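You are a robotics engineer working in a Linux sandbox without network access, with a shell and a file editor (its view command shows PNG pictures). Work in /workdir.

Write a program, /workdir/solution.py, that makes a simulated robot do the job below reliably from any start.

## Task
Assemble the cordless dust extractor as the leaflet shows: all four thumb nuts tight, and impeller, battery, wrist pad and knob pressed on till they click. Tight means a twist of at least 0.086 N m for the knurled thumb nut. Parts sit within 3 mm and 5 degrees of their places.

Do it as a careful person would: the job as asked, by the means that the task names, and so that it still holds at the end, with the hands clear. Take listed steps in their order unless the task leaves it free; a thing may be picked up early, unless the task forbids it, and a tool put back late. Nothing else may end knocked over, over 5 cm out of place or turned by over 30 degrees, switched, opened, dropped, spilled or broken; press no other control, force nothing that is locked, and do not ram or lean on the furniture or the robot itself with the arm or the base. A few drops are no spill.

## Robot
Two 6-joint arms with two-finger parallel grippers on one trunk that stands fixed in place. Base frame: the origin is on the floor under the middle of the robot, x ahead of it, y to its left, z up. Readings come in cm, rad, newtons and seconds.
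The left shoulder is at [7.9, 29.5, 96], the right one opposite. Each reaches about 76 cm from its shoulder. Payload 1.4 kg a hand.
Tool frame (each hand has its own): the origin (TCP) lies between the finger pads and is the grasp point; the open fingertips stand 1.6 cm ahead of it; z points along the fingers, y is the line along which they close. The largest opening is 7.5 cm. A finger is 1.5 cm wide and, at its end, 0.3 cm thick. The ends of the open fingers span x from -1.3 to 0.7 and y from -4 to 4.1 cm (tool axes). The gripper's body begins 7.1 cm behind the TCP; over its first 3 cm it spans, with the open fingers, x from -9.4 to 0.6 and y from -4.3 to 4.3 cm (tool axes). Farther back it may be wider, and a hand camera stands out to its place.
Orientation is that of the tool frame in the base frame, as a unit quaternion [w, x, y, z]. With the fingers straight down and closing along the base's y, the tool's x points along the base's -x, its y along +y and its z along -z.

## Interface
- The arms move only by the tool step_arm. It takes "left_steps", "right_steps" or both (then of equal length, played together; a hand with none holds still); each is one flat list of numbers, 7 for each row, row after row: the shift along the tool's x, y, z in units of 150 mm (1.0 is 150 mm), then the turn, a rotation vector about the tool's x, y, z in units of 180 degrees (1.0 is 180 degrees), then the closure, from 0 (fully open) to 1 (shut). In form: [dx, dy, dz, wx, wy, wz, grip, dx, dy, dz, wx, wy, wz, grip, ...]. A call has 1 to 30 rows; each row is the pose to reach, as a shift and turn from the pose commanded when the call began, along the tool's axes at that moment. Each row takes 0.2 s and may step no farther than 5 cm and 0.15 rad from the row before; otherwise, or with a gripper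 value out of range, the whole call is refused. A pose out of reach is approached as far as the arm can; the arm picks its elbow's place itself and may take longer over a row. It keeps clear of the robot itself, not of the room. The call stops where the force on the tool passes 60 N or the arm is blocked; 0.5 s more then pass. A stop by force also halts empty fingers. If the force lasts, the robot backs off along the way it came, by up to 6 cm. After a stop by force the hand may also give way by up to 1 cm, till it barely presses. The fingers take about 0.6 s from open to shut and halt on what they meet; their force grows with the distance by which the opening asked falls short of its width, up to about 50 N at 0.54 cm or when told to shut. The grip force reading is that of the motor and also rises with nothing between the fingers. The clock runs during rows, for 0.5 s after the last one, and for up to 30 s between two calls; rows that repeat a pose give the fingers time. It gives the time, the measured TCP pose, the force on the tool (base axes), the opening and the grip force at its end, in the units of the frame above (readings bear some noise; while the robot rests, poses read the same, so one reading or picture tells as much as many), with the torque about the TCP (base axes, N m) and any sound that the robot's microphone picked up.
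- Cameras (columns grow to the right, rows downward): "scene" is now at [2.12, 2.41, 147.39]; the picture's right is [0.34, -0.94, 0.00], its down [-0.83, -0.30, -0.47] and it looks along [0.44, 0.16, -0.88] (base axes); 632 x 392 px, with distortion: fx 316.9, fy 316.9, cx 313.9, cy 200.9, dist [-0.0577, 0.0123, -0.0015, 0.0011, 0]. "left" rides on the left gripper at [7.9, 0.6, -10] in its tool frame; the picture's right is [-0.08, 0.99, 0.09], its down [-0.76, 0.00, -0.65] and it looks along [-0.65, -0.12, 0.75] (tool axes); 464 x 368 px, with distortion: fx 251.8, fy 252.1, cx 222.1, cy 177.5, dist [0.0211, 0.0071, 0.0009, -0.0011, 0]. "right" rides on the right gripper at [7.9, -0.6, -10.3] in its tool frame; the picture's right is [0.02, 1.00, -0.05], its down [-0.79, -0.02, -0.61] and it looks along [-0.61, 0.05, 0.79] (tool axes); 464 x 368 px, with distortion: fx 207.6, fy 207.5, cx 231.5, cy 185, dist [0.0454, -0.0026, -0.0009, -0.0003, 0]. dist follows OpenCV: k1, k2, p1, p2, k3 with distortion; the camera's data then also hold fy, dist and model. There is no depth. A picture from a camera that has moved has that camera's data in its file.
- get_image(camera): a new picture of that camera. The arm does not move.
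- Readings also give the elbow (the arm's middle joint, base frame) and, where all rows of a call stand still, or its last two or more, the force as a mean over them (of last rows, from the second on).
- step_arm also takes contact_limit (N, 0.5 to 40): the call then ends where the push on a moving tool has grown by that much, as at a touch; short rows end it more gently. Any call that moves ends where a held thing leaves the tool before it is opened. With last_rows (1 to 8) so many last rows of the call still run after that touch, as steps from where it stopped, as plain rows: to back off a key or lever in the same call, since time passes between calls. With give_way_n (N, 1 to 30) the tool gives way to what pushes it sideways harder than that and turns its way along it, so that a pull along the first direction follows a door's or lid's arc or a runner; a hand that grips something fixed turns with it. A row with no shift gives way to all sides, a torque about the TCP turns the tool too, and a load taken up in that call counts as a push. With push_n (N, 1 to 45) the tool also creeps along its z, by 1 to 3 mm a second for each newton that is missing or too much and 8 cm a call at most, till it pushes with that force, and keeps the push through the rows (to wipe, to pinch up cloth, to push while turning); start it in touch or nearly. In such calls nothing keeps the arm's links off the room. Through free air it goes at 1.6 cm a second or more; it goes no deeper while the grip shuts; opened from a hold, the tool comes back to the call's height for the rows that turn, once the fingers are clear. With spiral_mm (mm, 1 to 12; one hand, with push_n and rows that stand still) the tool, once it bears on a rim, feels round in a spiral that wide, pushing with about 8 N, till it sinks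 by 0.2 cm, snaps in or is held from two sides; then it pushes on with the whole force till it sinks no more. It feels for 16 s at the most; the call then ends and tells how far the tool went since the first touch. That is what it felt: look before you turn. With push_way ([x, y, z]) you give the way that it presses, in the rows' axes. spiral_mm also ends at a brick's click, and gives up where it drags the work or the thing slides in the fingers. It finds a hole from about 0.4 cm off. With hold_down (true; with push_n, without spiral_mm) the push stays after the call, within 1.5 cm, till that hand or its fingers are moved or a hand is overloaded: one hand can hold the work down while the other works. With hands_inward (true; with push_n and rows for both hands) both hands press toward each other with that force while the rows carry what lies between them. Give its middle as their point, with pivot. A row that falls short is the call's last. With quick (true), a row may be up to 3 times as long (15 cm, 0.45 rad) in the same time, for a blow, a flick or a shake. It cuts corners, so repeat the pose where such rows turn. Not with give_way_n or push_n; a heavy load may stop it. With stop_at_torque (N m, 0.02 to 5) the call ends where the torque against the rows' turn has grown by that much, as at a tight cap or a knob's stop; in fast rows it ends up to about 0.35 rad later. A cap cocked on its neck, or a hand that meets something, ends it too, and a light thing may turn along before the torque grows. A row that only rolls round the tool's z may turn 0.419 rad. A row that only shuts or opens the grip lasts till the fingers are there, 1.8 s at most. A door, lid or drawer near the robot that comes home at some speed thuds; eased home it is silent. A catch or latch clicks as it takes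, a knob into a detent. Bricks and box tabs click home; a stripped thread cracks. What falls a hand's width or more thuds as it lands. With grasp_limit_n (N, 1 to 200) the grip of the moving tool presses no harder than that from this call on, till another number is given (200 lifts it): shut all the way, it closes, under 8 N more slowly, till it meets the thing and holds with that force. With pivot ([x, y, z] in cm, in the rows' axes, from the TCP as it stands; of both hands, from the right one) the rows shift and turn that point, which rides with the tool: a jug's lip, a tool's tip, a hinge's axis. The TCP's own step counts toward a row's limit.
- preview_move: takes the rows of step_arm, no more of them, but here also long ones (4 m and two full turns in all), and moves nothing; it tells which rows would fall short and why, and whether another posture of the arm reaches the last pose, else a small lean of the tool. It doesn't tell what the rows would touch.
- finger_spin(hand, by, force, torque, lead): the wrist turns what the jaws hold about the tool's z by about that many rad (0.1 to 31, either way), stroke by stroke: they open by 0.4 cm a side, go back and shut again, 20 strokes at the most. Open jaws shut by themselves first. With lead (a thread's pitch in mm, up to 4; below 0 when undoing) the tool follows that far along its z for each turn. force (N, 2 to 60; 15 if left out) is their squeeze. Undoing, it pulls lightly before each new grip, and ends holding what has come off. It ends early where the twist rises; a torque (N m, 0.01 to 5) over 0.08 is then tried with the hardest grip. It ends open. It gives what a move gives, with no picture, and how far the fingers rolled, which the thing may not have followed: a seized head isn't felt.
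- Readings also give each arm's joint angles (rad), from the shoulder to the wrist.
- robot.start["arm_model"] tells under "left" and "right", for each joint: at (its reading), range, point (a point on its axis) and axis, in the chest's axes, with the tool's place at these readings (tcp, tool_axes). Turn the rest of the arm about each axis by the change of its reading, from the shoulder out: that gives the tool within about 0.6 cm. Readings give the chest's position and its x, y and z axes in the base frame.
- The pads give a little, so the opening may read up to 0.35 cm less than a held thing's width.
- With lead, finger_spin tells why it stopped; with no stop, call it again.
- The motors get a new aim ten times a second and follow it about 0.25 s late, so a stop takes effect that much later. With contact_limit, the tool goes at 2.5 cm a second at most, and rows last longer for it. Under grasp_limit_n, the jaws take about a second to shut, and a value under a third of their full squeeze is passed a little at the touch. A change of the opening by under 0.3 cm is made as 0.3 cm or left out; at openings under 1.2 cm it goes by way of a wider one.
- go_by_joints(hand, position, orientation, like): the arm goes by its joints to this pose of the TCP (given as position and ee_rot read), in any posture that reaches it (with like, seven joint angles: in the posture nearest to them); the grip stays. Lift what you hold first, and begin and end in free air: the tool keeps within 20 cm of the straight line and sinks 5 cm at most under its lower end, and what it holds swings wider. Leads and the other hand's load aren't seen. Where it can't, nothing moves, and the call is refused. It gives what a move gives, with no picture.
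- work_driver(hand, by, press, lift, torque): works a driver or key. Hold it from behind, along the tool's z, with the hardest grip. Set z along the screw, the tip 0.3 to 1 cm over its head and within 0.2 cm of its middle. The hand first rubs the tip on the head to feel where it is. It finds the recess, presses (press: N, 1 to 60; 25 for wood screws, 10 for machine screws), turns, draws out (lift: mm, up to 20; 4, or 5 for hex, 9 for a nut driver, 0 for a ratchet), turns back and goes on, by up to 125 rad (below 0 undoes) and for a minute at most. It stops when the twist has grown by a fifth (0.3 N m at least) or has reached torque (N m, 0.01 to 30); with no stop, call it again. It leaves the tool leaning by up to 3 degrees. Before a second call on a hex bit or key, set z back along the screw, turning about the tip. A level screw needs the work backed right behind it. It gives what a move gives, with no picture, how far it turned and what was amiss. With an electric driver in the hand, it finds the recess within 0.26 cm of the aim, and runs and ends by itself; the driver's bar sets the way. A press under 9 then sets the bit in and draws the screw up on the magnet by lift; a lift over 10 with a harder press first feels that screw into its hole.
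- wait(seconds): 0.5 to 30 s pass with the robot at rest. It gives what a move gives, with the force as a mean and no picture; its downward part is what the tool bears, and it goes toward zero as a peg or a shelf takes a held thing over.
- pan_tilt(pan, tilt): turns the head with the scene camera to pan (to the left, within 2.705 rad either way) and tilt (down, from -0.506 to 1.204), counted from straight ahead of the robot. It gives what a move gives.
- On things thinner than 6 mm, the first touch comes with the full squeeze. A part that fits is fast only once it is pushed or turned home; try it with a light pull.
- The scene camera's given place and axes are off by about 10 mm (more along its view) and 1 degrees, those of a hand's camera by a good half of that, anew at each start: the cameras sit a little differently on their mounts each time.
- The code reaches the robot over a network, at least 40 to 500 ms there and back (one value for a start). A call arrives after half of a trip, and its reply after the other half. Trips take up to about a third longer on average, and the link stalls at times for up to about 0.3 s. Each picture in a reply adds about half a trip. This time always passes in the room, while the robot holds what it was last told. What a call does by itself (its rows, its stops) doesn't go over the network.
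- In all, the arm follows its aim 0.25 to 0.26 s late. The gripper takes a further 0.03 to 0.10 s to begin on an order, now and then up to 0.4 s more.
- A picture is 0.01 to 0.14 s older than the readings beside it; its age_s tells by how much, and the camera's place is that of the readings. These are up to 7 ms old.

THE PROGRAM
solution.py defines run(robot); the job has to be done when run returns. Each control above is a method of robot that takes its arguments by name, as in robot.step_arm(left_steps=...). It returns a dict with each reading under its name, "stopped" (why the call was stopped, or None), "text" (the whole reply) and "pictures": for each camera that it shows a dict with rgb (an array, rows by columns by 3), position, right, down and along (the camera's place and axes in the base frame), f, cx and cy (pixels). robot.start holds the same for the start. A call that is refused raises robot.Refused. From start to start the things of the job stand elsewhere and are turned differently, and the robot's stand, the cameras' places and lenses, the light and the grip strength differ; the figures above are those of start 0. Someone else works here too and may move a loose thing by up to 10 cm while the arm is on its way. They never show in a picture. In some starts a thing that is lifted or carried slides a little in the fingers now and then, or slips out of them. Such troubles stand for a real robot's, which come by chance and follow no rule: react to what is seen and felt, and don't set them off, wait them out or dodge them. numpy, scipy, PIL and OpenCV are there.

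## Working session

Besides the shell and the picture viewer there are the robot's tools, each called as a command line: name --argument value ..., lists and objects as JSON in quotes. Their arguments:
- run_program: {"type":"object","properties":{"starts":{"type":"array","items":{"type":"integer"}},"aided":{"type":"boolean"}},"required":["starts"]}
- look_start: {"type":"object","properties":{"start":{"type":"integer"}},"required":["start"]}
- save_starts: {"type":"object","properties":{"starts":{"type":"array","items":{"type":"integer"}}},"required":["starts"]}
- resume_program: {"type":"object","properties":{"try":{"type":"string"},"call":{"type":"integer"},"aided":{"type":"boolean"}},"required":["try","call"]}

Start 0 reads:
clock: 0.0
left_position: [33.61, 20.77, 96.83]
left_ee_rot: [0.0, 0.003, 1.0, -0.005]
left_wrist_force: [-0.5, 0.1, -0.6]
left_wrist_torque: [0.04, -0.01, -0.01]
left_grip_width: 7.5
left_grasp_force: 0.0
left_joint angles: [0.278, 0.229, 0.0, 1.614, 1.295, 1.562, 0.271]
left_elbow: [13.71, 27.8, 121.7]
right_position: [27.28, -45.03, 102.01]
right_ee_rot: [-0.005, 0.005, 1.0, -0.004]
right_wrist_force: [0.8, -0.8, -0.3]
right_wrist_torque: [0.01, -0.03, -0.02]
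right_grip_width: 7.5
right_grasp_force: 0.1
right_joint angles: [-0.524, 0.112, 0.0, 1.548, 1.485, 1.583, -0.513]
right_elbow: [10.28, -32.5, 122.21]
chest position: [-0.02, 0.0, 96.0]
chest axes: [[1.0, 0.0, 0.0], [0.0, 1.0, 0.0], [0.0, 0.0, 1.0]]
head pan, tilt: [0.344, 1.084]
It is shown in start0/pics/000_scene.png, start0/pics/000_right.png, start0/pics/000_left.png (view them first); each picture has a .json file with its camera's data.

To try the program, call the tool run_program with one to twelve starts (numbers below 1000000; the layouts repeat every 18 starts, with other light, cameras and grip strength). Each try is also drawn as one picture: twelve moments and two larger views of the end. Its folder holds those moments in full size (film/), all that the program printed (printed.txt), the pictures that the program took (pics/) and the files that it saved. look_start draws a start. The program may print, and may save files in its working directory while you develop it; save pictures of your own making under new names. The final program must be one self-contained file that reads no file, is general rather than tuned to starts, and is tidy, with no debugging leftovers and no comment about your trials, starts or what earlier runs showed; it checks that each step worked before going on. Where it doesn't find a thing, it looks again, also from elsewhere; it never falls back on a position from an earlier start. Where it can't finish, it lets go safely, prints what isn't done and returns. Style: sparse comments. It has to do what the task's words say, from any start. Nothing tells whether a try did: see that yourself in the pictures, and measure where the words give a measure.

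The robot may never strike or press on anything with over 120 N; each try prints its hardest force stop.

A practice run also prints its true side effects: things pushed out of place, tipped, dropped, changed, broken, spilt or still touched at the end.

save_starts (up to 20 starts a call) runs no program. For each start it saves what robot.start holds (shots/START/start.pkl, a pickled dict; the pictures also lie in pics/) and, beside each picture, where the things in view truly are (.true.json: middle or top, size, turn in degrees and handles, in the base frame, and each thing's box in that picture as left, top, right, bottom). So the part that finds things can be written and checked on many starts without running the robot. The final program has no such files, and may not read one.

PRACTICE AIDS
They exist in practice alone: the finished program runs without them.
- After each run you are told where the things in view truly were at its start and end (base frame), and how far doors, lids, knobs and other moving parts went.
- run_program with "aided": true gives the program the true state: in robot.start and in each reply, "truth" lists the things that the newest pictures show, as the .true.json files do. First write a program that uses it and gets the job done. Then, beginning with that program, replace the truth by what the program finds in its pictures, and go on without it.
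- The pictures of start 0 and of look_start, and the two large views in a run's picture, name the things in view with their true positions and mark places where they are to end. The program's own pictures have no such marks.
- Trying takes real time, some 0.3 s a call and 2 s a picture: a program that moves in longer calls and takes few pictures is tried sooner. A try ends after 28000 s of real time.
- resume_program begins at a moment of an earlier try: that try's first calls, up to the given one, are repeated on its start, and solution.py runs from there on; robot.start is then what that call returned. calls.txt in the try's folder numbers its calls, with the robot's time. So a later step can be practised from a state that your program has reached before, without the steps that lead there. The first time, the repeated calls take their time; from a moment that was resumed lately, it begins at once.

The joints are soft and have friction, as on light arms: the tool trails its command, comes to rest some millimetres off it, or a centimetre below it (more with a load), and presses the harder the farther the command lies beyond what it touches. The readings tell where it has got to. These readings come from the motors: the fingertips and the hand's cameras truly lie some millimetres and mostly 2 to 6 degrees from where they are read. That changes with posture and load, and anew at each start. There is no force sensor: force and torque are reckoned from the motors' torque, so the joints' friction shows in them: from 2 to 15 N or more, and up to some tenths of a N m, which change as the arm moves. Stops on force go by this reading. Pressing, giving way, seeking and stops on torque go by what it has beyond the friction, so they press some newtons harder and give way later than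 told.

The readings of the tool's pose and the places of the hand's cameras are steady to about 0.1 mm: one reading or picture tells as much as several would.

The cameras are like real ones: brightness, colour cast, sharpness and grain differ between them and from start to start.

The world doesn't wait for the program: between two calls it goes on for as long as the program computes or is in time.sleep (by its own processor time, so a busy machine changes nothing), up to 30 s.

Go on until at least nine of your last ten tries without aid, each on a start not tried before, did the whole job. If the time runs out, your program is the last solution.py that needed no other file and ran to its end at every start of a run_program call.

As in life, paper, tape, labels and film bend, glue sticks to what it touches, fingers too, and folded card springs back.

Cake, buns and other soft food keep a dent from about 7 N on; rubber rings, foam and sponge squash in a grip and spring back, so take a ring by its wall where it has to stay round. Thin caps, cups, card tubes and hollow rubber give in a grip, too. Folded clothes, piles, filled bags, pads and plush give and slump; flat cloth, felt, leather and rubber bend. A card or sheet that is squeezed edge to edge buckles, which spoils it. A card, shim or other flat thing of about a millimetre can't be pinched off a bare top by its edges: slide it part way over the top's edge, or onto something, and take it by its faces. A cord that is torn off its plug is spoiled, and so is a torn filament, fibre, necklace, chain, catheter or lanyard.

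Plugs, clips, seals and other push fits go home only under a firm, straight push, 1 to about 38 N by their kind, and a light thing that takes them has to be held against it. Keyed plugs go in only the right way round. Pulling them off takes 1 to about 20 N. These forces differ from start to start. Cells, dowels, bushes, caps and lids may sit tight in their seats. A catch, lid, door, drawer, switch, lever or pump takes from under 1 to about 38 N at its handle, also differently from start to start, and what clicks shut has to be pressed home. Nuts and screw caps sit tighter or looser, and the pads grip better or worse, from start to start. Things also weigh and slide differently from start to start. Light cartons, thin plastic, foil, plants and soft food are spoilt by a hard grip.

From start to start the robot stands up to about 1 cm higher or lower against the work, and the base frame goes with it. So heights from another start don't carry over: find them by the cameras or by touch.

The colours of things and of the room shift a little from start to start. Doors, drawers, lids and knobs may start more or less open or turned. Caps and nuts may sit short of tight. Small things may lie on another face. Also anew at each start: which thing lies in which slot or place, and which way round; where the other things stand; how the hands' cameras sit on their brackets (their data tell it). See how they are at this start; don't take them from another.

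```bash
cd /workdir && ls -laR . | head -50 && cat start0/pics/*.json && nproc && free -g && python3 -c "import cv2,scipy,numpy;print(cv2.__version__,scipy.__version__,numpy.__version__)"
```

```text
.:
total 16
drwxr-xr-x  4 agent agent 4096 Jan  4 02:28 .
drwxr-xr-x 22 root  root  4096 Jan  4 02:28 ..
drwxr-xr-x  2 agent agent 4096 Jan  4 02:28 pics
drwxr-xr-x  3 agent agent 4096 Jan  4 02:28 start0

./pics:
total 8
drwxr-xr-x 2 agent agent 4096 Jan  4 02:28 .
drwxr-xr-x 4 agent agent 4096 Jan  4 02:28 ..

./start0:
total 12
drwxr-xr-x 3 agent agent 4096 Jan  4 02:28 .
drwxr-xr-x 4 agent agent 4096 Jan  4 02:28 ..
drwxr-xr-x 2 agent agent 4096 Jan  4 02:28 pics

./start0/pics:
total 1004
drwxr-xr-x 2 agent agent   4096 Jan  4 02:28 .
drwxr-xr-x 3 agent agent   4096 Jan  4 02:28 ..
-rw-r--r-- 1 agent agent    274 Jan  1  1970 000_left.json
-rw-r--r-- 1 agent agent 266362 Jan  1  1970 000_left.png
-rw-r--r-- 1 agent agent    276 Jan  1  1970 000_right.json
-rw-r--r-- 1 agent agent 279928 Jan  1  1970 000_right.png
-rw-r--r-- 1 agent agent    272 Jan  1  1970 000_scene.json
-rw-r--r-- 1 agent agent 454115 Jan  1  1970 000_scene.png
{"position": [25.75, 21.6, 106.85], "right": [0.0851, 0.9909, -0.1042], "down": [0.7595, 0.0032, 0.6505], "along": [0.6449, -0.1345, -0.7524], "f": 251.8, "cx": 222.1, "cy": 177.5, "fy": 252.1, "dist": [0.0211, 0.0071, 0.0009, -0.0011, 0], "model": "radial", "age_s": 0.041}{"position": [19.59, -45.48, 112.4], "right": [-0.0105, 0.999, 0.0439], "down": [0.7951, -0.0183, 0.6062], "along": [0.6064, 0.0413, -0.7941], "f": 207.6, "cx": 231.5, "cy": 185.0, "fy": 207.5, "dist": [0.0454, -0.0026, -0.0009, -0.0003, 0], "model": "radial", "age_s": 0.018}{"position": [2.12, 2.41, 147.39], "right": [0.337, -0.9415, 0.0], "down": [-0.8318, -0.2977, -0.4685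], "along": [0.4411, 0.1579, -0.8834], "f": 316.9, "cx": 313.9, "cy": 200.9, "fy": 316.9, "dist": [-0.0577, 0.0123, -0.0015, 0.0011, 0], "model": "radial", "age_s": 0.029}2
               total        used        free      shared  buff/cache   available
Mem:               3           0           3           0           0           3
Swap:              0           0           0
4.12.0 1.16.1 2.3.5
```

View /workdir/start0/pics/000_scene.png

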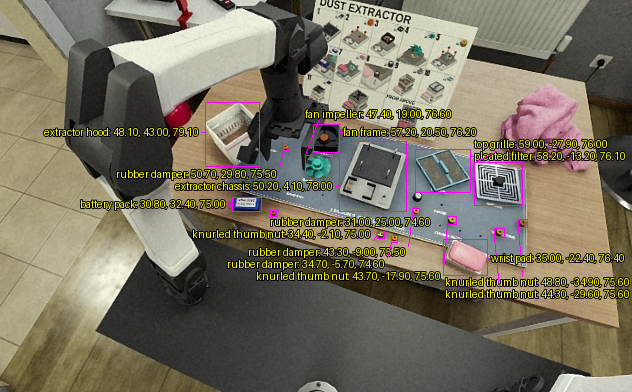

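View /workdir/start0/pics/000_right.png

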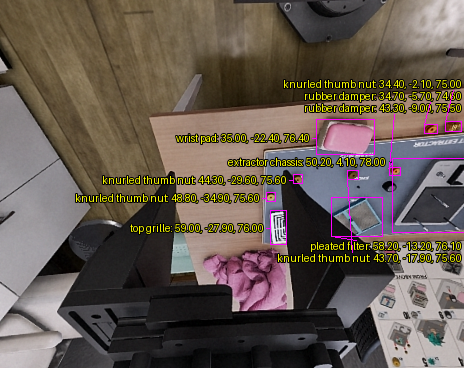

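View /workdir/start0/pics/000_left.png

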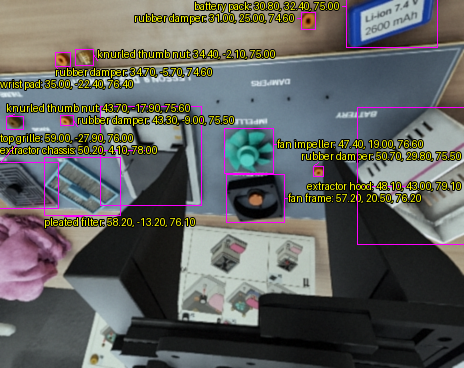

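save_starts --starts '[0,1,2,3,4,5,6,7,8,9,10,11,12,13,14,15,16,17]'

```text
shots/0: start.pkl, pics/000_scene.true.json, pics/000_right.true.json, pics/000_left.true.json
shots/1: start.pkl, pics/000_scene.true.json, pics/000_right.true.json, pics/000_left.true.json
shots/2: start.pkl, pics/000_scene.true.json, pics/000_right.true.json, pics/000_left.true.json
shots/3: start.pkl, pics/000_scene.true.json, pics/000_right.true.json, pics/000_left.true.json
shots/4: start.pkl, pics/000_scene.true.json, pics/000_right.true.json, pics/000_left.true.json
shots/5: start.pkl, pics/000_scene.true.json, pics/000_right.true.json, pics/000_left.true.json
shots/6: start.pkl, pics/000_scene.true.json, pics/000_right.true.json, pics/000_left.true.json
shots/7: start.pkl, pics/000_scene.true.json, pics/000_right.true.json, pics/000_left.true.json
shots/8: start.pkl, pics/000_scene.true.json, pics/000_right.true.json, pics/000_left.true.json
shots/9: start.pkl, pics/000_scene.true.json, pics/000_right.true.json, pics/000_left.true.json
shots/10: start.pkl, pics/000_scene.true.json, pics/000_right.true.json, pics/000_left.true.json
shots/11: start.pkl, pics/000_scene.true.json, pics/000_right.true.json, pics/000_left.true.json
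shots/12: start.pkl, pics/000_scene.true.json, pics/000_right.true.json, pics/000_left.true.json
shots/13: start.pkl, pics/000_scene.true.json, pics/000_right.true.json, pics/000_left.true.json
shots/14: start.pkl, pics/000_scene.true.json, pics/000_right.true.json, pics/000_left.true.json
shots/15: start.pkl, pics/000_scene.true.json, pics/000_right.true.json, pics/000_left.true.json
shots/16: start.pkl, pics/000_scene.true.json, pics/000_right.true.json, pics/000_left.true.json
start 17: the simulator could not run this start; take another
```

look_start --start 0

```text
clock: 0.0
left_position: [33.61, 20.77, 96.83]
left_ee_rot: [0.0, 0.003, 1.0, -0.005]
left_wrist_force: [-0.5, 0.1, -0.6]
left_wrist_torque: [0.04, -0.01, -0.01]
left_grip_width: 7.5
left_grasp_force: 0.0
left_joint angles: [0.278, 0.229, 0.0, 1.614, 1.295, 1.562, 0.271]
left_elbow: [13.71, 27.8, 121.7]
right_position: [27.28, -45.03, 102.01]
right_ee_rot: [-0.005, 0.005, 1.0, -0.004]
right_wrist_force: [0.8, -0.8, -0.3]
right_wrist_torque: [0.01, -0.03, -0.02]
right_grip_width: 7.5
right_grasp_force: 0.1
right_joint angles: [-0.524, 0.112, 0.0, 1.548, 1.485, 1.583, -0.513]
right_elbow: [10.28, -32.5, 122.21]
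chest position: [-0.02, 0.0, 96.0]
chest axes: [[1.0, 0.0, 0.0], [0.0, 1.0, 0.0], [0.0, 0.0, 1.0]]
head pan, tilt: [0.344, 1.084]
pictures: runs/002_start0/pics/000_scene.png, runs/002_start0/pics/000_right.png, runs/002_start0/pics/000_left.png
```

```bash
cd /workdir && ls -R shots/0 runs; python3 -c "
import pickle,json
d=pickle.load(open('shots/0/start.pkl','rb'))
for k,v in d.items():
    if k=='pictures':
        for c,p in v.items(): print(c,{a:(b.shape if hasattr(b,'shape') and b.size>10 else b) for a,b in p.items()})
    else: print(k,repr(v))
"; cat shots/0/pics/000_scene.true.json; pip list 2>/dev/null; which gcc g++ cc clang
```

```text
runs:
002_start0

runs/002_start0:
pics

runs/002_start0/pics:
000_left.json
000_left.png
000_right.json
000_right.png
000_scene.json
000_scene.png

shots/0:
pics
start.pkl

shots/0/pics:
000_left.json
000_left.png
000_left.true.json
000_right.json
000_right.png
000_right.true.json
000_scene.json
000_scene.png
000_scene.true.json
stopped None
text 'clock: 0.0\nleft_position: [33.61, 20.77, 96.83]\nleft_ee_rot: [0.0, 0.003, 1.0, -0.005]\nleft_wrist_force: [-0.5, 0.1, -0.6]\nleft_wrist_torque: [0.04, -0.01, -0.01]\nleft_grip_width: 7.5\nleft_grasp_force: 0.0\nleft_joint angles: [0.278, 0.229, 0.0, 1.614, 1.295, 1.562, 0.271]\nleft_elbow: [13.71, 27.8, 121.7]\nright_position: [27.28, -45.03, 102.01]\nright_ee_rot: [-0.005, 0.005, 1.0, -0.004]\nright_wrist_force: [0.8, -0.8, -0.3]\nright_wrist_torque: [0.01, -0.03, -0.02]\nright_grip_width: 7.5\nright_grasp_force: 0.1\nright_joint angles: [-0.524, 0.112, 0.0, 1.548, 1.485, 1.583, -0.513]\nright_elbow: [10.28, -32.5, 122.21]\nchest position: [-0.02, 0.0, 96.0]\nchest axes: [[1.0, 0.0, 0.0], [0.0, 1.0, 0.0], [0.0, 0.0, 1.0]]\nhead pan, tilt: [0.344, 1.084]'
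clock 0.0
left_position [33.61, 20.77, 96.83]
left_ee_rot [0.0, 0.003, 1.0, -0.005]
left_wrist_force [-0.5, 0.1, -0.6]
left_wrist_torque [0.04, -0.01, -0.01]
left_grip_width 7.5
left_grasp_force 0.0
left_joint angles [0.278, 0.229, 0.0, 1.614, 1.295, 1.562, 0.271]
left_elbow [13.71, 27.8, 121.7]
right_position [27.28, -45.03, 102.01]
right_ee_rot [-0.005, 0.005, 1.0, -0.004]
right_wrist_force [0.8, -0.8, -0.3]
right_wrist_torque [0.01, -0.03, -0.02]
right_grip_width 7.5
right_grasp_force 0.1
right_joint angles [-0.524, 0.112, 0.0, 1.548, 1.485, 1.583, -0.513]
right_elbow [10.28, -32.5, 122.21]
chest position [-0.02, 0.0, 96.0]
chest axes [[1.0, 0.0, 0.0], [0.0, 1.0, 0.0], [0.0, 0.0, 1.0]]
head pan, tilt [0.344, 1.084]
scene {'position': array([  2.12,   2.41, 147.39]), 'right': array([ 0.337 , -0.9415,  0.    ]), 'down': array([-0.8318, -0.2977, -0.4685]), 'along': array([ 0.4411,  0.1579, -0.8834]), 'f': 316.9, 'cx': 313.9, 'cy': 200.9, 'fy': 316.9, 'dist': array([-0.0577,  0.0123, -0.0015,  0.0011,  0.    ]), 'model': 'radial', 'age_s': 0.029, 'rgb': (392, 632, 3)}
right {'position': array([ 19.59, -45.48, 112.4 ]), 'right': array([-0.0105,  0.999 ,  0.0439]), 'down': array([ 0.7951, -0.0183,  0.6062]), 'along': array([ 0.6064,  0.0413, -0.7941]), 'f': 207.6, 'cx': 231.5, 'cy': 185.0, 'fy': 207.5, 'dist': array([ 0.0454, -0.0026, -0.0009, -0.0003,  0.    ]), 'model': 'radial', 'age_s': 0.018, 'rgb': (368, 464, 3)}
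left {'position': array([ 25.75,  21.6 , 106.85]), 'right': array([ 0.0851,  0.9909, -0.1042]), 'down': array([0.7595, 0.0032, 0.6505]), 'along': array([ 0.6449, -0.1345, -0.7524]), 'f': 251.8, 'cx': 222.1, 'cy': 177.5, 'fy': 252.1, 'dist': array([ 0.0211,  0.0071,  0.0009, -0.0011,  0.    ]), 'model': 'radial', 'age_s': 0.041, 'rgb': (368, 464, 3)}
arm_model {'left': {'at': [0.27698, 0.22951, 0.0, 1.61408, 1.29451, 1.56137, 0.2707], 'range': [[-2.58309, 3.01942], [-1.53589, 2.05949], [0.0, 0.0], [0.03491, 3.05433], [-1.53589, 1.53589], [0.03491, 3.10669], [-2.05949, 2.05949]], 'point': [[6.0, 30.0, -4.09], [7.92, 29.45, 0.0], [7.92, 29.45, 0.0], [13.7, 27.81, 25.71], [37.95, 20.92, 24.89], [41.77, 19.83, 17.5], [37.98, 20.88, 13.96]], 'axis': [[0.0, 0.0, -1.0], [0.2734, 0.9619, 0.0], [0.0, 0.0, 0.0], [0.2734, 0.9619, 0.0], [0.2734, 0.9619, 0.0], [0.9619, -0.2734, 0.0035], [-0.0008, 0.01, 1.0]], 'slides': [False, False, False, False, False, False, False], 'tcp': [33.59, 20.77, 0.85], 'tool_axes': [[-1.0, 0.0063, -0.0008], [0.0063, 0.9999, -0.01], [0.0008, -0.01, -1.0]]}, 'right': {'at': [-0.5236, 0.11222, 0.0, 1.54881, 1.48528, 1.58284, -0.51313], 'range': [[-2.58309, 3.01942], [-1.53589, 2.05949], [0.0, 0.0], [0.03491, 3.05433], [-1.53589, 1.53589], [0.03491, 3.10669], [-2.05949, 2.05949]], 'point': [[6.0, -30.0, -4.09], [7.73, -31.0, 0.0], [7.73, -31.0, 0.0], [10.3, -32.48, 26.23], [31.89, -44.95, 30.0], [35.28, -46.91, 22.58], [31.83, -44.96, 19.07]], 'axis': [[0.0, 0.0, 1.0], [0.5001, 0.866, 0.0], [0.0, 0.0, 0.0], [0.5001, 0.866, 0.0], [0.5001, 0.866, 0.0], [-0.866, 0.5001, 0.0048], [-0.0102, -0.0081, -0.9999]], 'slides': [False, False, False, False, False, False, False], 'tcp': [27.29, -45.02, 6.01], 'tool_axes': [[-0.9999, 0.0105, 0.0101], [0.0104, 0.9999, -0.0082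], [-0.0102, -0.0081, -0.9999]]}}
{"time_s": 0.0, "things": [{"name": "extractor chassis", "centre": [50.2, 4.1, 78.0], "size": [13.4, 18.4, 6.0], "yaw": -92.0, "tilt": 0, "foot_top_z": [75.0, 80.9], "box": [339, 141, 406, 211]}, {"name": "rubber damper", "centre": [50.7, 29.8, 75.5], "size": [1.4, 1.4, 1.0], "yaw": 84.0, "tilt": 0, "foot_top_z": [75.0, 76.0], "box": [283, 145, 289, 150]}, {"name": "rubber damper", "centre": [31.0, 25.0, 74.6], "size": [1.4, 1.4, 1.0], "yaw": -59.0, "tilt": 0, "foot_top_z": [74.1, 75.1], "box": [270, 210, 276, 216]}, {"name": "rubber damper", "centre": [43.3, -9.0, 75.5], "size": [1.4, 1.4, 1.0], "yaw": 15.0, "tilt": 0, "foot_top_z": [75.0, 76.0], "box": [412, 208, 419, 215]}, {"name": "rubber damper", "centre": [34.7, -5.7, 74.6], "size": [1.4, 1.4, 1.0], "yaw": -88.0, "tilt": 0, "foot_top_z": [74.1, 75.1], "box": [391, 235, 397, 242]}, {"name": "fan frame", "centre": [57.2, 20.5, 76.2], "size": [8.1, 8.1, 2.5], "yaw": -74.0, "tilt": 0, "foot_top_z": [75.0, 77.5], "box": [313, 124, 339, 152]}, {"name": "extractor hood", "centre": [48.1, 43.0, 79.1], "size": [11.6, 11.6, 8.4], "yaw": 150.0, "tilt": 6, "foot_top_z": [74.1, 84.1], "box": [205, 102, 259, 166]}, {"name": "pleated filter", "centre": [58.2, -13.2, 76.1], "size": [10.8, 10.8, 2.2], "yaw": 130.0, "tilt": 0, "foot_top_z": [75.0, 77.2], "box": [415, 149, 470, 192]}, {"name": "top grille", "centre": [59.0, -27.9, 76.0], "size": [11.6, 11.6, 2.1], "yaw": 100.0, "tilt": 0, "foot_top_z": [75.0, 77.1], "box": [474, 162, 522, 205]}, {"name": "fan impeller", "centre": [47.4, 19.0, 76.6], "size": [7.2, 7.2, 3.2], "yaw": 89.0, "tilt": 0, "foot_top_z": [75.0, 78.1], "box": [305, 155, 331, 179]}, {"name": "knurled thumb nut", "centre": [34.4, -2.1, 75.0], "size": [1.8, 1.7, 1.3], "yaw": -78.0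, "tilt": 90, "foot_top_z": [73.7, 76.2], "box": [377, 231, 384, 238]}, {"name": "knurled thumb nut", "centre": [48.8, -34.9, 75.6], "size": [1.8, 1.7, 1.3], "yaw": 55.0, "tilt": 0, "foot_top_z": [75.0, 76.3], "box": [518, 219, 527, 227]}, {"name": "knurled thumb nut", "centre": [43.7, -17.9, 75.6], "size": [1.8, 1.7, 1.3], "yaw": 1.0, "tilt": 0, "foot_top_z": [75.0, 76.3], "box": [447, 216, 456, 224]}, {"name": "knurled thumb nut", "centre": [44.3, -29.6, 75.6], "size": [1.8, 1.7, 1.3], "yaw": 130.0, "tilt": 0, "foot_top_z": [75.0, 76.3], "box": [494, 228, 504, 237]}, {"name": "battery pack", "centre": [30.8, 32.4, 75.0], "size": [6.9, 3.7, 1.9], "yaw": 108.0, "tilt": 0, "foot_top_z": [74.1, 76.0], "box": [232, 197, 261, 211]}, {"name": "wrist pad", "centre": [35.0, -22.4, 76.4], "size": [8.3, 5.1, 3.5], "yaw": 82.0, "tilt": 10, "foot_top_z": [74.1, 78.7], "box": [443, 239, 487, 275]}]}which: no gcc in (/usr/local/sbin:/usr/local/bin:/usr/sbin:/usr/bin:/sbin:/bin)
which: no g++ in (/usr/local/sbin:/usr/local/bin:/usr/sbin:/usr/bin:/sbin:/bin)
which: no cc in (/usr/local/sbin:/usr/local/bin:/usr/sbin:/usr/bin:/sbin:/bin)
which: no clang in (/usr/local/sbin:/usr/local/bin:/usr/sbin:/usr/bin:/sbin:/bin)
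```

```bash
cd /workdir && mkdir -p v && python3 -c "
import pickle,cv2,numpy as np
ims=[]
for s in range(17):
    d=pickle.load(open(f'shots/{s}/start.pkl','rb'))
    im=d['pictures']['scene']['rgb'][:,:,::-1].copy()
    print(s,[ (c,p['rgb'].shape,p['f']) for c,p in d['pictures'].items()],d['left_position'],d['right_position'],d['head pan, tilt'],d['chest position'])
    cv2.putText(im,str(s),(5,25),0,1,(0,0,255),2)
    ims.append(cv2.resize(im,(632,392)))
ims.append(ims[0]*0)
for k in range(3):
    g=np.vstack([np.hstack(ims[k*6+2*r:k*6+2*r+2]) for r in range(3)])
    cv2.imwrite(f'v/g{k}.png',g)
"; python3 --version; python3 -c "
import pkgutil;print([m.name for m in pkgutil.iter_modules() if 'site-packages' in str(m.module_finder) or 'dist-packages' in str(m.module_finder)])"; lscpu | head -40
```

```text
0 [('scene', (392, 632, 3), 316.9), ('right', (368, 464, 3), 207.6), ('left', (368, 464, 3), 251.8)] [33.61, 20.77, 96.83] [27.28, -45.03, 102.01] [0.344, 1.084] [-0.02, 0.0, 96.0]
1 [('scene', (392, 632, 3), 314.1), ('right', (368, 464, 3), 231.5), ('left', (368, 464, 3), 258.2)] [27.91, 43.93, 97.32] [34.22, -19.95, 97.6] [0.002, 1.051] [-0.01, 0.0, 95.99]
2 [('scene', (392, 632, 3), 337.5), ('right', (368, 464, 3), 209.6), ('left', (368, 464, 3), 226.8)] [30.07, 14.12, 97.47] [27.3, -45.52, 97.57] [0.209, 1.105] [-0.01, -0.01, 95.98]
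3 [('scene', (392, 632, 3), 251.5), ('right', (368, 464, 3), 215.8), ('left', (368, 464, 3), 238.9)] [30.51, 12.76, 97.09] [25.05, -47.27, 101.37] [0.093, 1.049] [0.01, -0.0, 96.0]
4 [('scene', (392, 632, 3), 345.6), ('right', (368, 464, 3), 230.6), ('left', (368, 464, 3), 242.0)] [29.94, 15.01, 96.2] [26.5, -6.86, 96.11] [-0.089, 1.159] [-0.01, 0.0, 96.01]
5 [('scene', (392, 632, 3), 265.7), ('right', (368, 464, 3), 236.0), ('left', (368, 464, 3), 228.3)] [26.47, 5.6, 97.4] [32.88, -21.69, 97.12] [-0.066, 1.07] [0.01, -0.01, 96.0]
6 [('scene', (392, 632, 3), 279.9), ('right', (368, 464, 3), 263.8), ('left', (368, 464, 3), 246.0)] [28.47, 27.2, 101.99] [26.55, -5.14, 97.7] [0.288, 1.061] [0.0, -0.01, 96.0]
7 [('scene', (392, 632, 3), 318.5), ('right', (368, 464, 3), 225.4), ('left', (368, 464, 3), 216.9)] [26.21, 6.47, 96.96] [31.92, -22.96, 96.63] [-0.122, 1.012] [0.0, -0.0, 96.0]
8 [('scene', (392, 632, 3), 321.5), ('right', (368, 464, 3), 233.8), ('left', (368, 464, 3), 215.2)] [27.22, 1.66, 100.15] [32.17, -22.58, 97.5] [-0.272, 1.084] [-0.02, -0.01, 95.99]
9 [('scene', (392, 632, 3), 301.0), ('right', (368, 464, 3), 255.0), ('left', (368, 464, 3), 245.5)] [31.5, 10.9, 96.89] [30.08, -13.83, 96.91] [0.195, 1.15] [-0.02, 0.0, 95.99]
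10 [('scene', (392, 632, 3), 267.5), ('right', (368, 464, 3), 268.4), ('left', (368, 464, 3), 221.1)] [29.69, 15.38, 98.76] [27.37, -44.59, 95.78] [0.154, 1.168] [0.01, 0.0, 96.01]
11 [('scene', (392, 632, 3), 326.4), ('right', (368, 464, 3), 226.1), ('left', (368, 464, 3), 219.3)] [29.79, 14.68, 102.46] [29.32, -15.87, 97.5] [0.079, 1.082] [-0.01, 0.01, 95.99]
12 [('scene', (392, 632, 3), 333.9), ('right', (368, 464, 3), 211.8), ('left', (368, 464, 3), 206.3)] [29.79, 15.28, 97.23] [26.44, -7.31, 100.35] [0.187, 1.107] [-0.01, -0.01, 96.0]
13 [('scene', (392, 632, 3), 249.9), ('right', (368, 464, 3), 229.4), ('left', (368, 464, 3), 234.6)] [29.61, 31.79, 96.2] [26.9, -1.83, 96.35] [0.276, 1.018] [-0.01, -0.0, 96.01]
14 [('scene', (392, 632, 3), 286.7), ('right', (368, 464, 3), 255.6), ('left', (368, 464, 3), 273.2)] [30.48, 13.04, 101.04] [31.6, -10.39, 96.35] [0.115, 1.052] [-0.01, -0.0, 96.02]
15 [('scene', (392, 632, 3), 328.4), ('right', (368, 464, 3), 237.8), ('left', (368, 464, 3), 224.7)] [33.13, 21.68, 97.13] [25.21, -9.8, 102.48] [0.014, 1.075] [-0.0, 0.0, 96.01]
16 [('scene', (392, 632, 3), 331.0), ('right', (368, 464, 3), 251.0), ('left', (368, 464, 3), 249.0)] [30.46, 13.55, 97.21] [31.17, -11.03, 97.29] [-0.017, 1.009] [-0.01, -0.01, 96.01]
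Python 3.13.15
['OpenGL', 'PIL', 'absl', 'etils', 'fsspec', 'glfw', 'importlib_resources', 'mujoco', 'numpy', 'scipy', 'typing_extensions', 'zipp']bash: lscpu: command not found
```

View /workdir/v/g0.png

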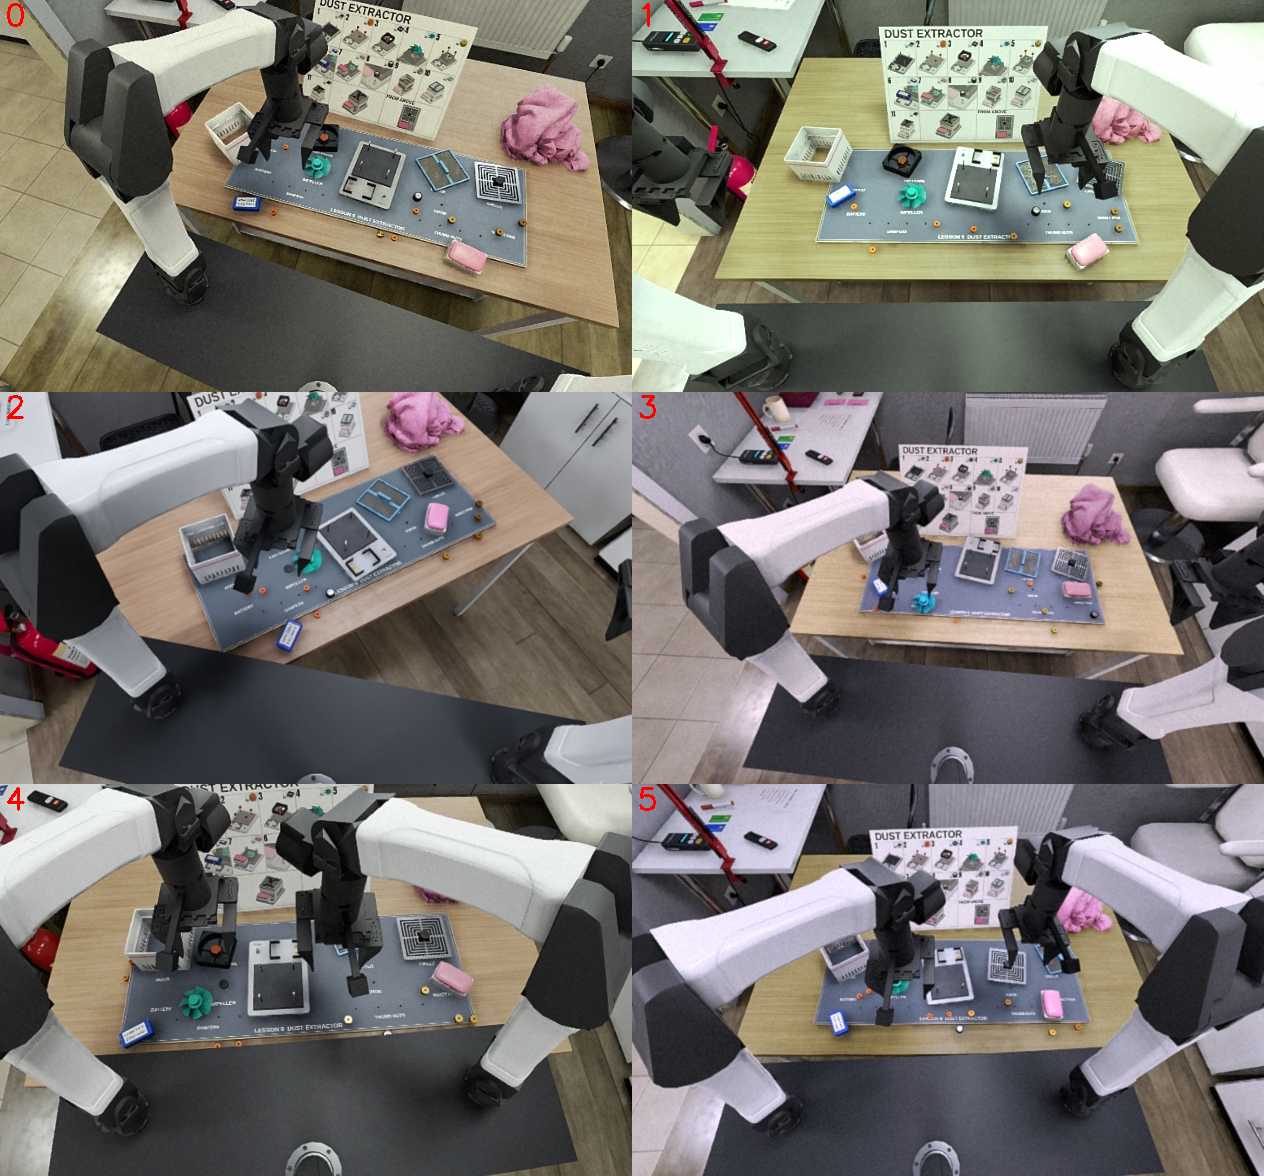

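View /workdir/v/g1.png

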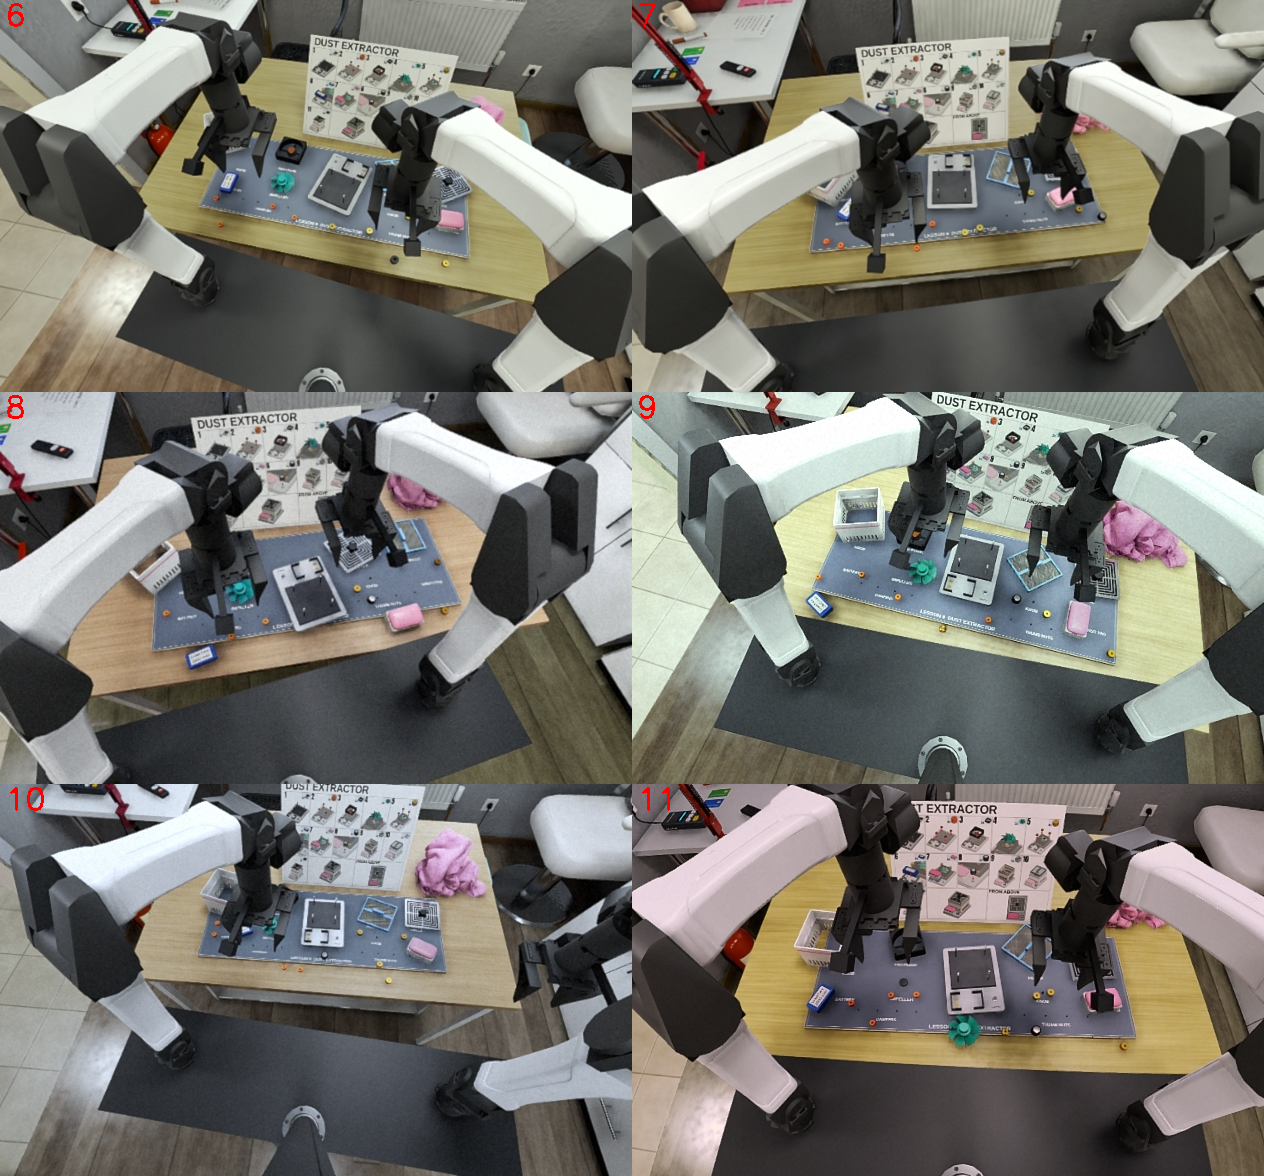

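View /workdir/v/g2.png

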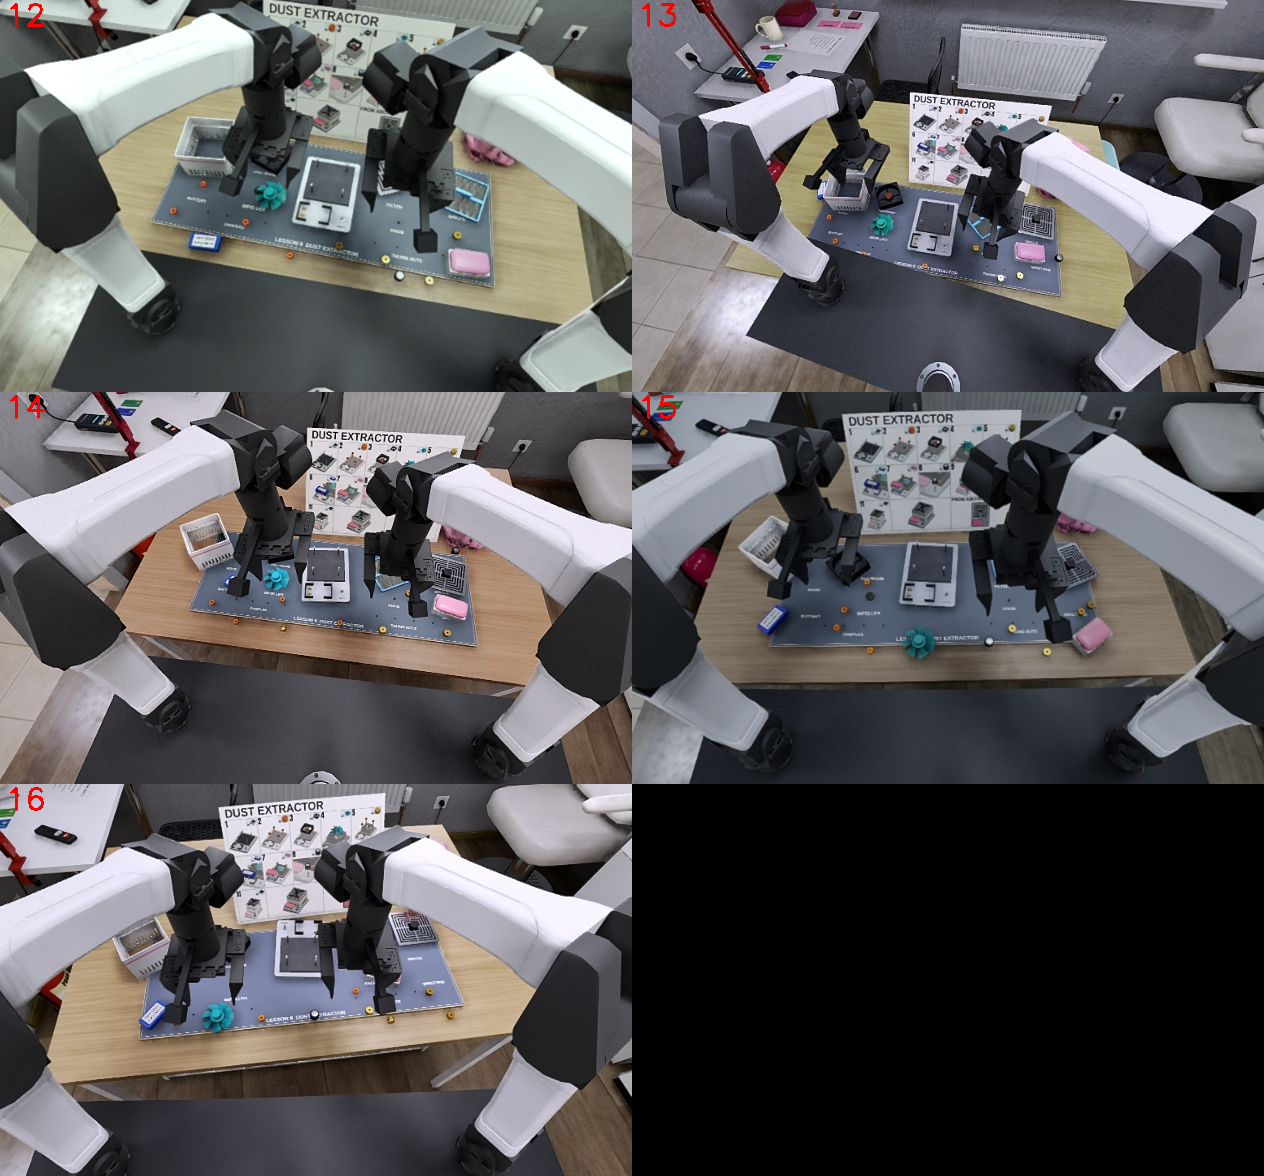

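```bash
cd /workdir && python3 -c "
import json,glob,collections
T=collections.defaultdict(list)
for s in range(17):
    seen={}
    for f in glob.glob(f'shots/{s}/pics/*.true.json'):
        for t in json.load(open(f))['things']:
            seen[(t['name'],tuple(t.get('centre',t.get('top',[]))))]=t
    for k,t in seen.items(): T[k[0]].append((s,t))
for n,l in T.items():
    print(n,l[0][1]['size'],set(tuple(t.keys()) for s,t in l))
    if n in('rubber damper','knurled thumb nut'):
        print('  tilts',collections.Counter(t['tilt'] for s,t in l), [ (s,t['centre'],t['tilt']) for s,t in l if t['tilt']>0])
        import numpy as np
        c=np.array([t['centre'] for s,t in l]);print(c.min(0),c.max(0))
    else:
        print('  ','; '.join(f\"{s}:{t['centre']} y{t['yaw']:.0f} t{t['tilt']}\" for s,t in l))
"
```

```text
extractor chassis [13.4, 18.4, 6.0] {('name', 'centre', 'size', 'yaw', 'tilt', 'foot_top_z', 'box')}
   0:[50.2, 4.1, 78.0] y-92 t0; 1:[51.1, -6.5, 78.6] y79 t0; 2:[52.1, 1.0, 78.3] y-45 t0; 3:[56.6, -4.5, 78.1] y79 t0; 4:[34.2, 5.1, 77.3] y89 t0; 5:[42.3, -5.0, 78.2] y95 t0; 6:[47.1, 9.7, 78.7] y80 t0; 7:[52.5, -7.3, 77.7] y84 t0; 8:[37.8, -15.0, 78.6] y94 t0; 9:[39.8, 0.8, 78.0] y-94 t0; 10:[54.9, 3.4, 77.2] y-85 t0; 11:[40.1, -0.9, 78.8] y-83 t0; 12:[39.5, 5.9, 78.4] y-91 t0; 13:[33.5, 13.0, 77.4] y-83 t0; 14:[47.7, 4.2, 77.5] y-85 t0; 15:[47.2, 4.5, 78.2] y-94 t0; 16:[56.3, -3.1, 78.3] y88 t0
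rubber damper [1.4, 1.4, 1.0] {('name', 'centre', 'size', 'yaw', 'tilt', 'foot_top_z'), ('name', 'centre', 'size', 'yaw', 'tilt', 'foot_top_z', 'box')}
  tilts Counter({0: 68}) []
[ 18.7 -21.6  73.8] [50.7 46.7 76.3]
fan frame [8.1, 8.1, 2.5] {('name', 'centre', 'size', 'yaw', 'tilt', 'foot_top_z', 'box')}
   0:[57.2, 20.5, 76.2] y-74 t0; 1:[56.5, 13.5, 76.9] y-24 t0; 2:[52.3, 21.2, 76.6] y6 t0; 3:[53.8, 17.8, 76.4] y38 t0; 4:[41.9, 19.5, 75.5] y168 t0; 5:[52.6, 9.3, 76.5] y55 t0; 6:[54.3, 28.2, 76.9] y-91 t0; 7:[58.9, 9.0, 76.0] y-172 t0; 8:[53.7, 1.0, 76.9] y-91 t0; 9:[47.3, 18.0, 76.3] y81 t0; 10:[62.4, 18.6, 75.4] y62 t0; 11:[49.9, 16.3, 77.0] y-72 t0; 12:[47.7, 21.4, 76.7] y-111 t0; 13:[39.8, 31.0, 75.7] y-144 t0; 14:[55.1, 19.5, 75.8] y111 t0; 15:[49.5, 25.4, 76.5] y44 t0; 16:[57.3, 15.8, 76.6] y-117 t0
extractor hood [11.6, 11.6, 8.4] {('name', 'centre', 'size', 'yaw', 'tilt', 'foot_top_z', 'box')}
   0:[48.1, 43.0, 79.1] y150 t6; 1:[56.4, 35.1, 79.6] y-100 t6; 2:[41.8, 34.1, 79.5] y33 t0; 3:[60.7, 34.6, 79.1] y129 t5; 4:[43.9, 31.3, 78.5] y87 t0; 5:[49.2, 24.9, 79.4] y-60 t0; 6:[54.1, 50.4, 79.6] y124 t5; 7:[56.6, 27.1, 78.9] y57 t0; 8:[56.7, 22.2, 79.7] y-148 t6; 9:[48.2, 33.3, 79.3] y-165 t0; 10:[58.7, 35.7, 78.4] y79 t0; 11:[47.9, 35.6, 80.0] y-5 t0; 12:[45.1, 35.9, 79.6] y-85 t0; 13:[36.9, 43.2, 78.7] y105 t0; 14:[53.2, 40.1, 78.7] y-57 t0; 15:[52.7, 43.2, 79.2] y148 t5; 16:[55.9, 37.0, 79.3] y-149 t5
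pleated filter [10.8, 10.8, 2.2] {('name', 'centre', 'size', 'yaw', 'tilt', 'foot_top_z'), ('name', 'centre', 'size', 'yaw', 'tilt', 'foot_top_z', 'box')}
   0:[58.2, -13.2, 76.1] y130 t0; 1:[52.1, -24.4, 76.8] y106 t0; 2:[68.0, -5.0, 76.4] y152 t0; 3:[57.0, -19.7, 76.2] y-103 t0; 4:[44.9, -12.7, 75.4] y-74 t0; 5:[47.6, -40.7, 76.3] y-77 t0; 6:[55.2, -5.7, 76.8] y115 t0; 7:[54.2, -24.3, 75.8] y63 t0; 8:[47.4, -45.2, 76.7] y87 t0; 9:[43.3, -15.2, 76.2] y-143 t0; 10:[61.6, -14.1, 75.3] y165 t0; 11:[50.4, -15.6, 76.9] y52 t0; 12:[44.8, -25.8, 76.5] y163 t0; 13:[40.9, -1.9, 75.6] y-129 t0; 14:[50.9, -14.3, 75.6] y28 t0; 15:[51.9, -16.5, 76.3] y99 t0; 16:[59.0, -19.2, 76.4] y-88 t0
top grille [11.6, 11.6, 2.1] {('name', 'centre', 'size', 'yaw', 'tilt', 'foot_top_z'), ('name', 'centre', 'size', 'yaw', 'tilt', 'foot_top_z', 'box')}
   0:[59.0, -27.9, 76.0] y100 t0; 1:[52.4, -40.7, 76.7] y-21 t0; 2:[79.3, -16.4, 76.4] y32 t0; 3:[57.6, -36.5, 76.2] y160 t0; 4:[41.7, -30.0, 75.3] y89 t0; 5:[44.8, -24.0, 76.3] y79 t0; 6:[56.9, -21.4, 76.7] y128 t0; 7:[54.3, -40.2, 75.8] y85 t0; 8:[47.4, -30.5, 76.7] y-74 t0; 9:[43.7, -31.7, 76.1] y92 t0; 10:[63.8, -29.0, 75.2] y91 t0; 11:[47.3, -30.9, 76.8] y-85 t0; 12:[48.7, -9.4, 76.5] y-66 t0; 13:[44.9, -17.9, 75.5] y-89 t0; 14:[51.6, -30.6, 75.6] y78 t0; 15:[49.5, -31.4, 76.3] y-67 t0; 16:[62.8, -34.5, 76.4] y96 t0
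fan impeller [7.2, 7.2, 3.2] {('name', 'centre', 'size', 'yaw', 'tilt', 'foot_top_z', 'box')}
   0:[47.4, 19.0, 76.6] y89 t0; 1:[45.3, 10.1, 77.2] y136 t0; 2:[45.2, 11.6, 76.9] y77 t0; 3:[38.4, 12.8, 76.7] y-17 t0; 4:[29.2, 23.4, 75.9] y67 t1; 5:[40.4, 9.8, 76.8] y-94 t0; 6:[42.4, 26.8, 77.3] y62 t0; 7:[48.1, 8.6, 76.3] y-130 t0; 8:[43.2, 1.6, 77.2] y112 t0; 9:[36.3, 13.5, 76.6] y148 t0; 10:[51.2, 19.6, 75.8] y-55 t0; 11:[26.7, 0.7, 77.4] y-160 t0; 12:[36.5, 19.1, 77.0] y-162 t0; 13:[29.3, 29.1, 76.0] y102 t0; 14:[44.5, 18.3, 76.1] y128 t0; 15:[28.9, 6.6, 76.8] y-78 t0; 16:[36.8, 17.2, 76.9] y-95 t0
knurled thumb nut [1.8, 1.7, 1.3] {('name', 'centre', 'size', 'yaw', 'tilt', 'foot_top_z'), ('name', 'centre', 'size', 'yaw', 'tilt', 'foot_top_z', 'box')}
  tilts Counter({0: 62, 90: 4}) [(0, [34.4, -2.1, 75.0], 90), (9, [22.4, 5.3, 75.0], 90), (14, [29.9, 13.8, 74.5], 90), (16, [35.3, -23.4, 75.3], 90)]
[ 20.5 -51.2  73.9] [71.1 13.8 76.4]
battery pack [6.9, 3.7, 1.9] {('name', 'centre', 'size', 'yaw', 'tilt', 'foot_top_z'), ('name', 'centre', 'size', 'yaw', 'tilt', 'foot_top_z', 'box')}
   0:[30.8, 32.4, 75.0] y108 t0; 1:[45.2, 28.5, 76.6] y-52 t0; 2:[25.1, 11.7, 75.9] y167 t8; 3:[42.9, 28.0, 76.1] y-144 t0; 4:[22.9, 35.9, 75.2] y-65 t0; 5:[28.4, 25.4, 76.2] y-157 t0; 6:[37.5, 42.3, 76.6] y-176 t0; 7:[47.0, 21.1, 75.7] y143 t0; 8:[28.8, 13.9, 75.7] y-82 t0; 9:[22.5, 37.4, 75.1] y59 t0; 10:[47.2, 29.1, 75.1] y123 t0; 11:[33.0, 35.4, 76.7] y-24 t0; 12:[22.8, 30.9, 75.5] y93 t0; 13:[35.8, 54.1, 75.1] y-149 t12; 14:[40.9, 29.4, 75.5] y-124 t0; 15:[34.4, 41.4, 76.2] y149 t0; 16:[37.7, 32.2, 76.3] y146 t0
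wrist pad [8.3, 5.1, 3.5] {('name', 'centre', 'size', 'yaw', 'tilt', 'foot_top_z'), ('name', 'centre', 'size', 'yaw', 'tilt', 'foot_top_z', 'box')}
   0:[35.0, -22.4, 76.4] y82 t10; 1:[29.6, -31.6, 77.1] y-61 t8; 2:[63.2, -19.1, 77.1] y-5 t0; 3:[46.0, -36.0, 76.9] y92 t0; 4:[29.9, -33.9, 76.0] y51 t0; 5:[30.8, -34.1, 77.0] y-5 t0; 6:[43.3, -22.1, 77.4] y97 t0; 7:[42.7, -36.8, 76.5] y107 t0; 8:[24.2, -35.2, 77.0] y89 t12; 9:[30.4, -26.3, 76.8] y-7 t0; 10:[49.0, -28.3, 75.9] y-112 t0; 11:[35.3, -31.7, 77.5] y102 t0; 12:[27.6, -26.5, 77.2] y93 t0; 13:[32.8, -16.9, 76.2] y99 t0; 14:[40.3, -30.2, 76.3] y74 t0; 15:[29.8, -32.9, 77.0] y125 t0; 16:[47.4, -23.5, 77.1] y70 t0
speed knob [2.2, 2.1, 1.5] {('name', 'centre', 'size', 'yaw', 'tilt', 'foot_top_z'), ('name', 'centre', 'size', 'yaw', 'tilt', 'foot_top_z', 'box')}
   9:[33.3, -11.4, 75.8] y-69 t0; 13:[34.0, -25.7, 75.2] y83 t0
```

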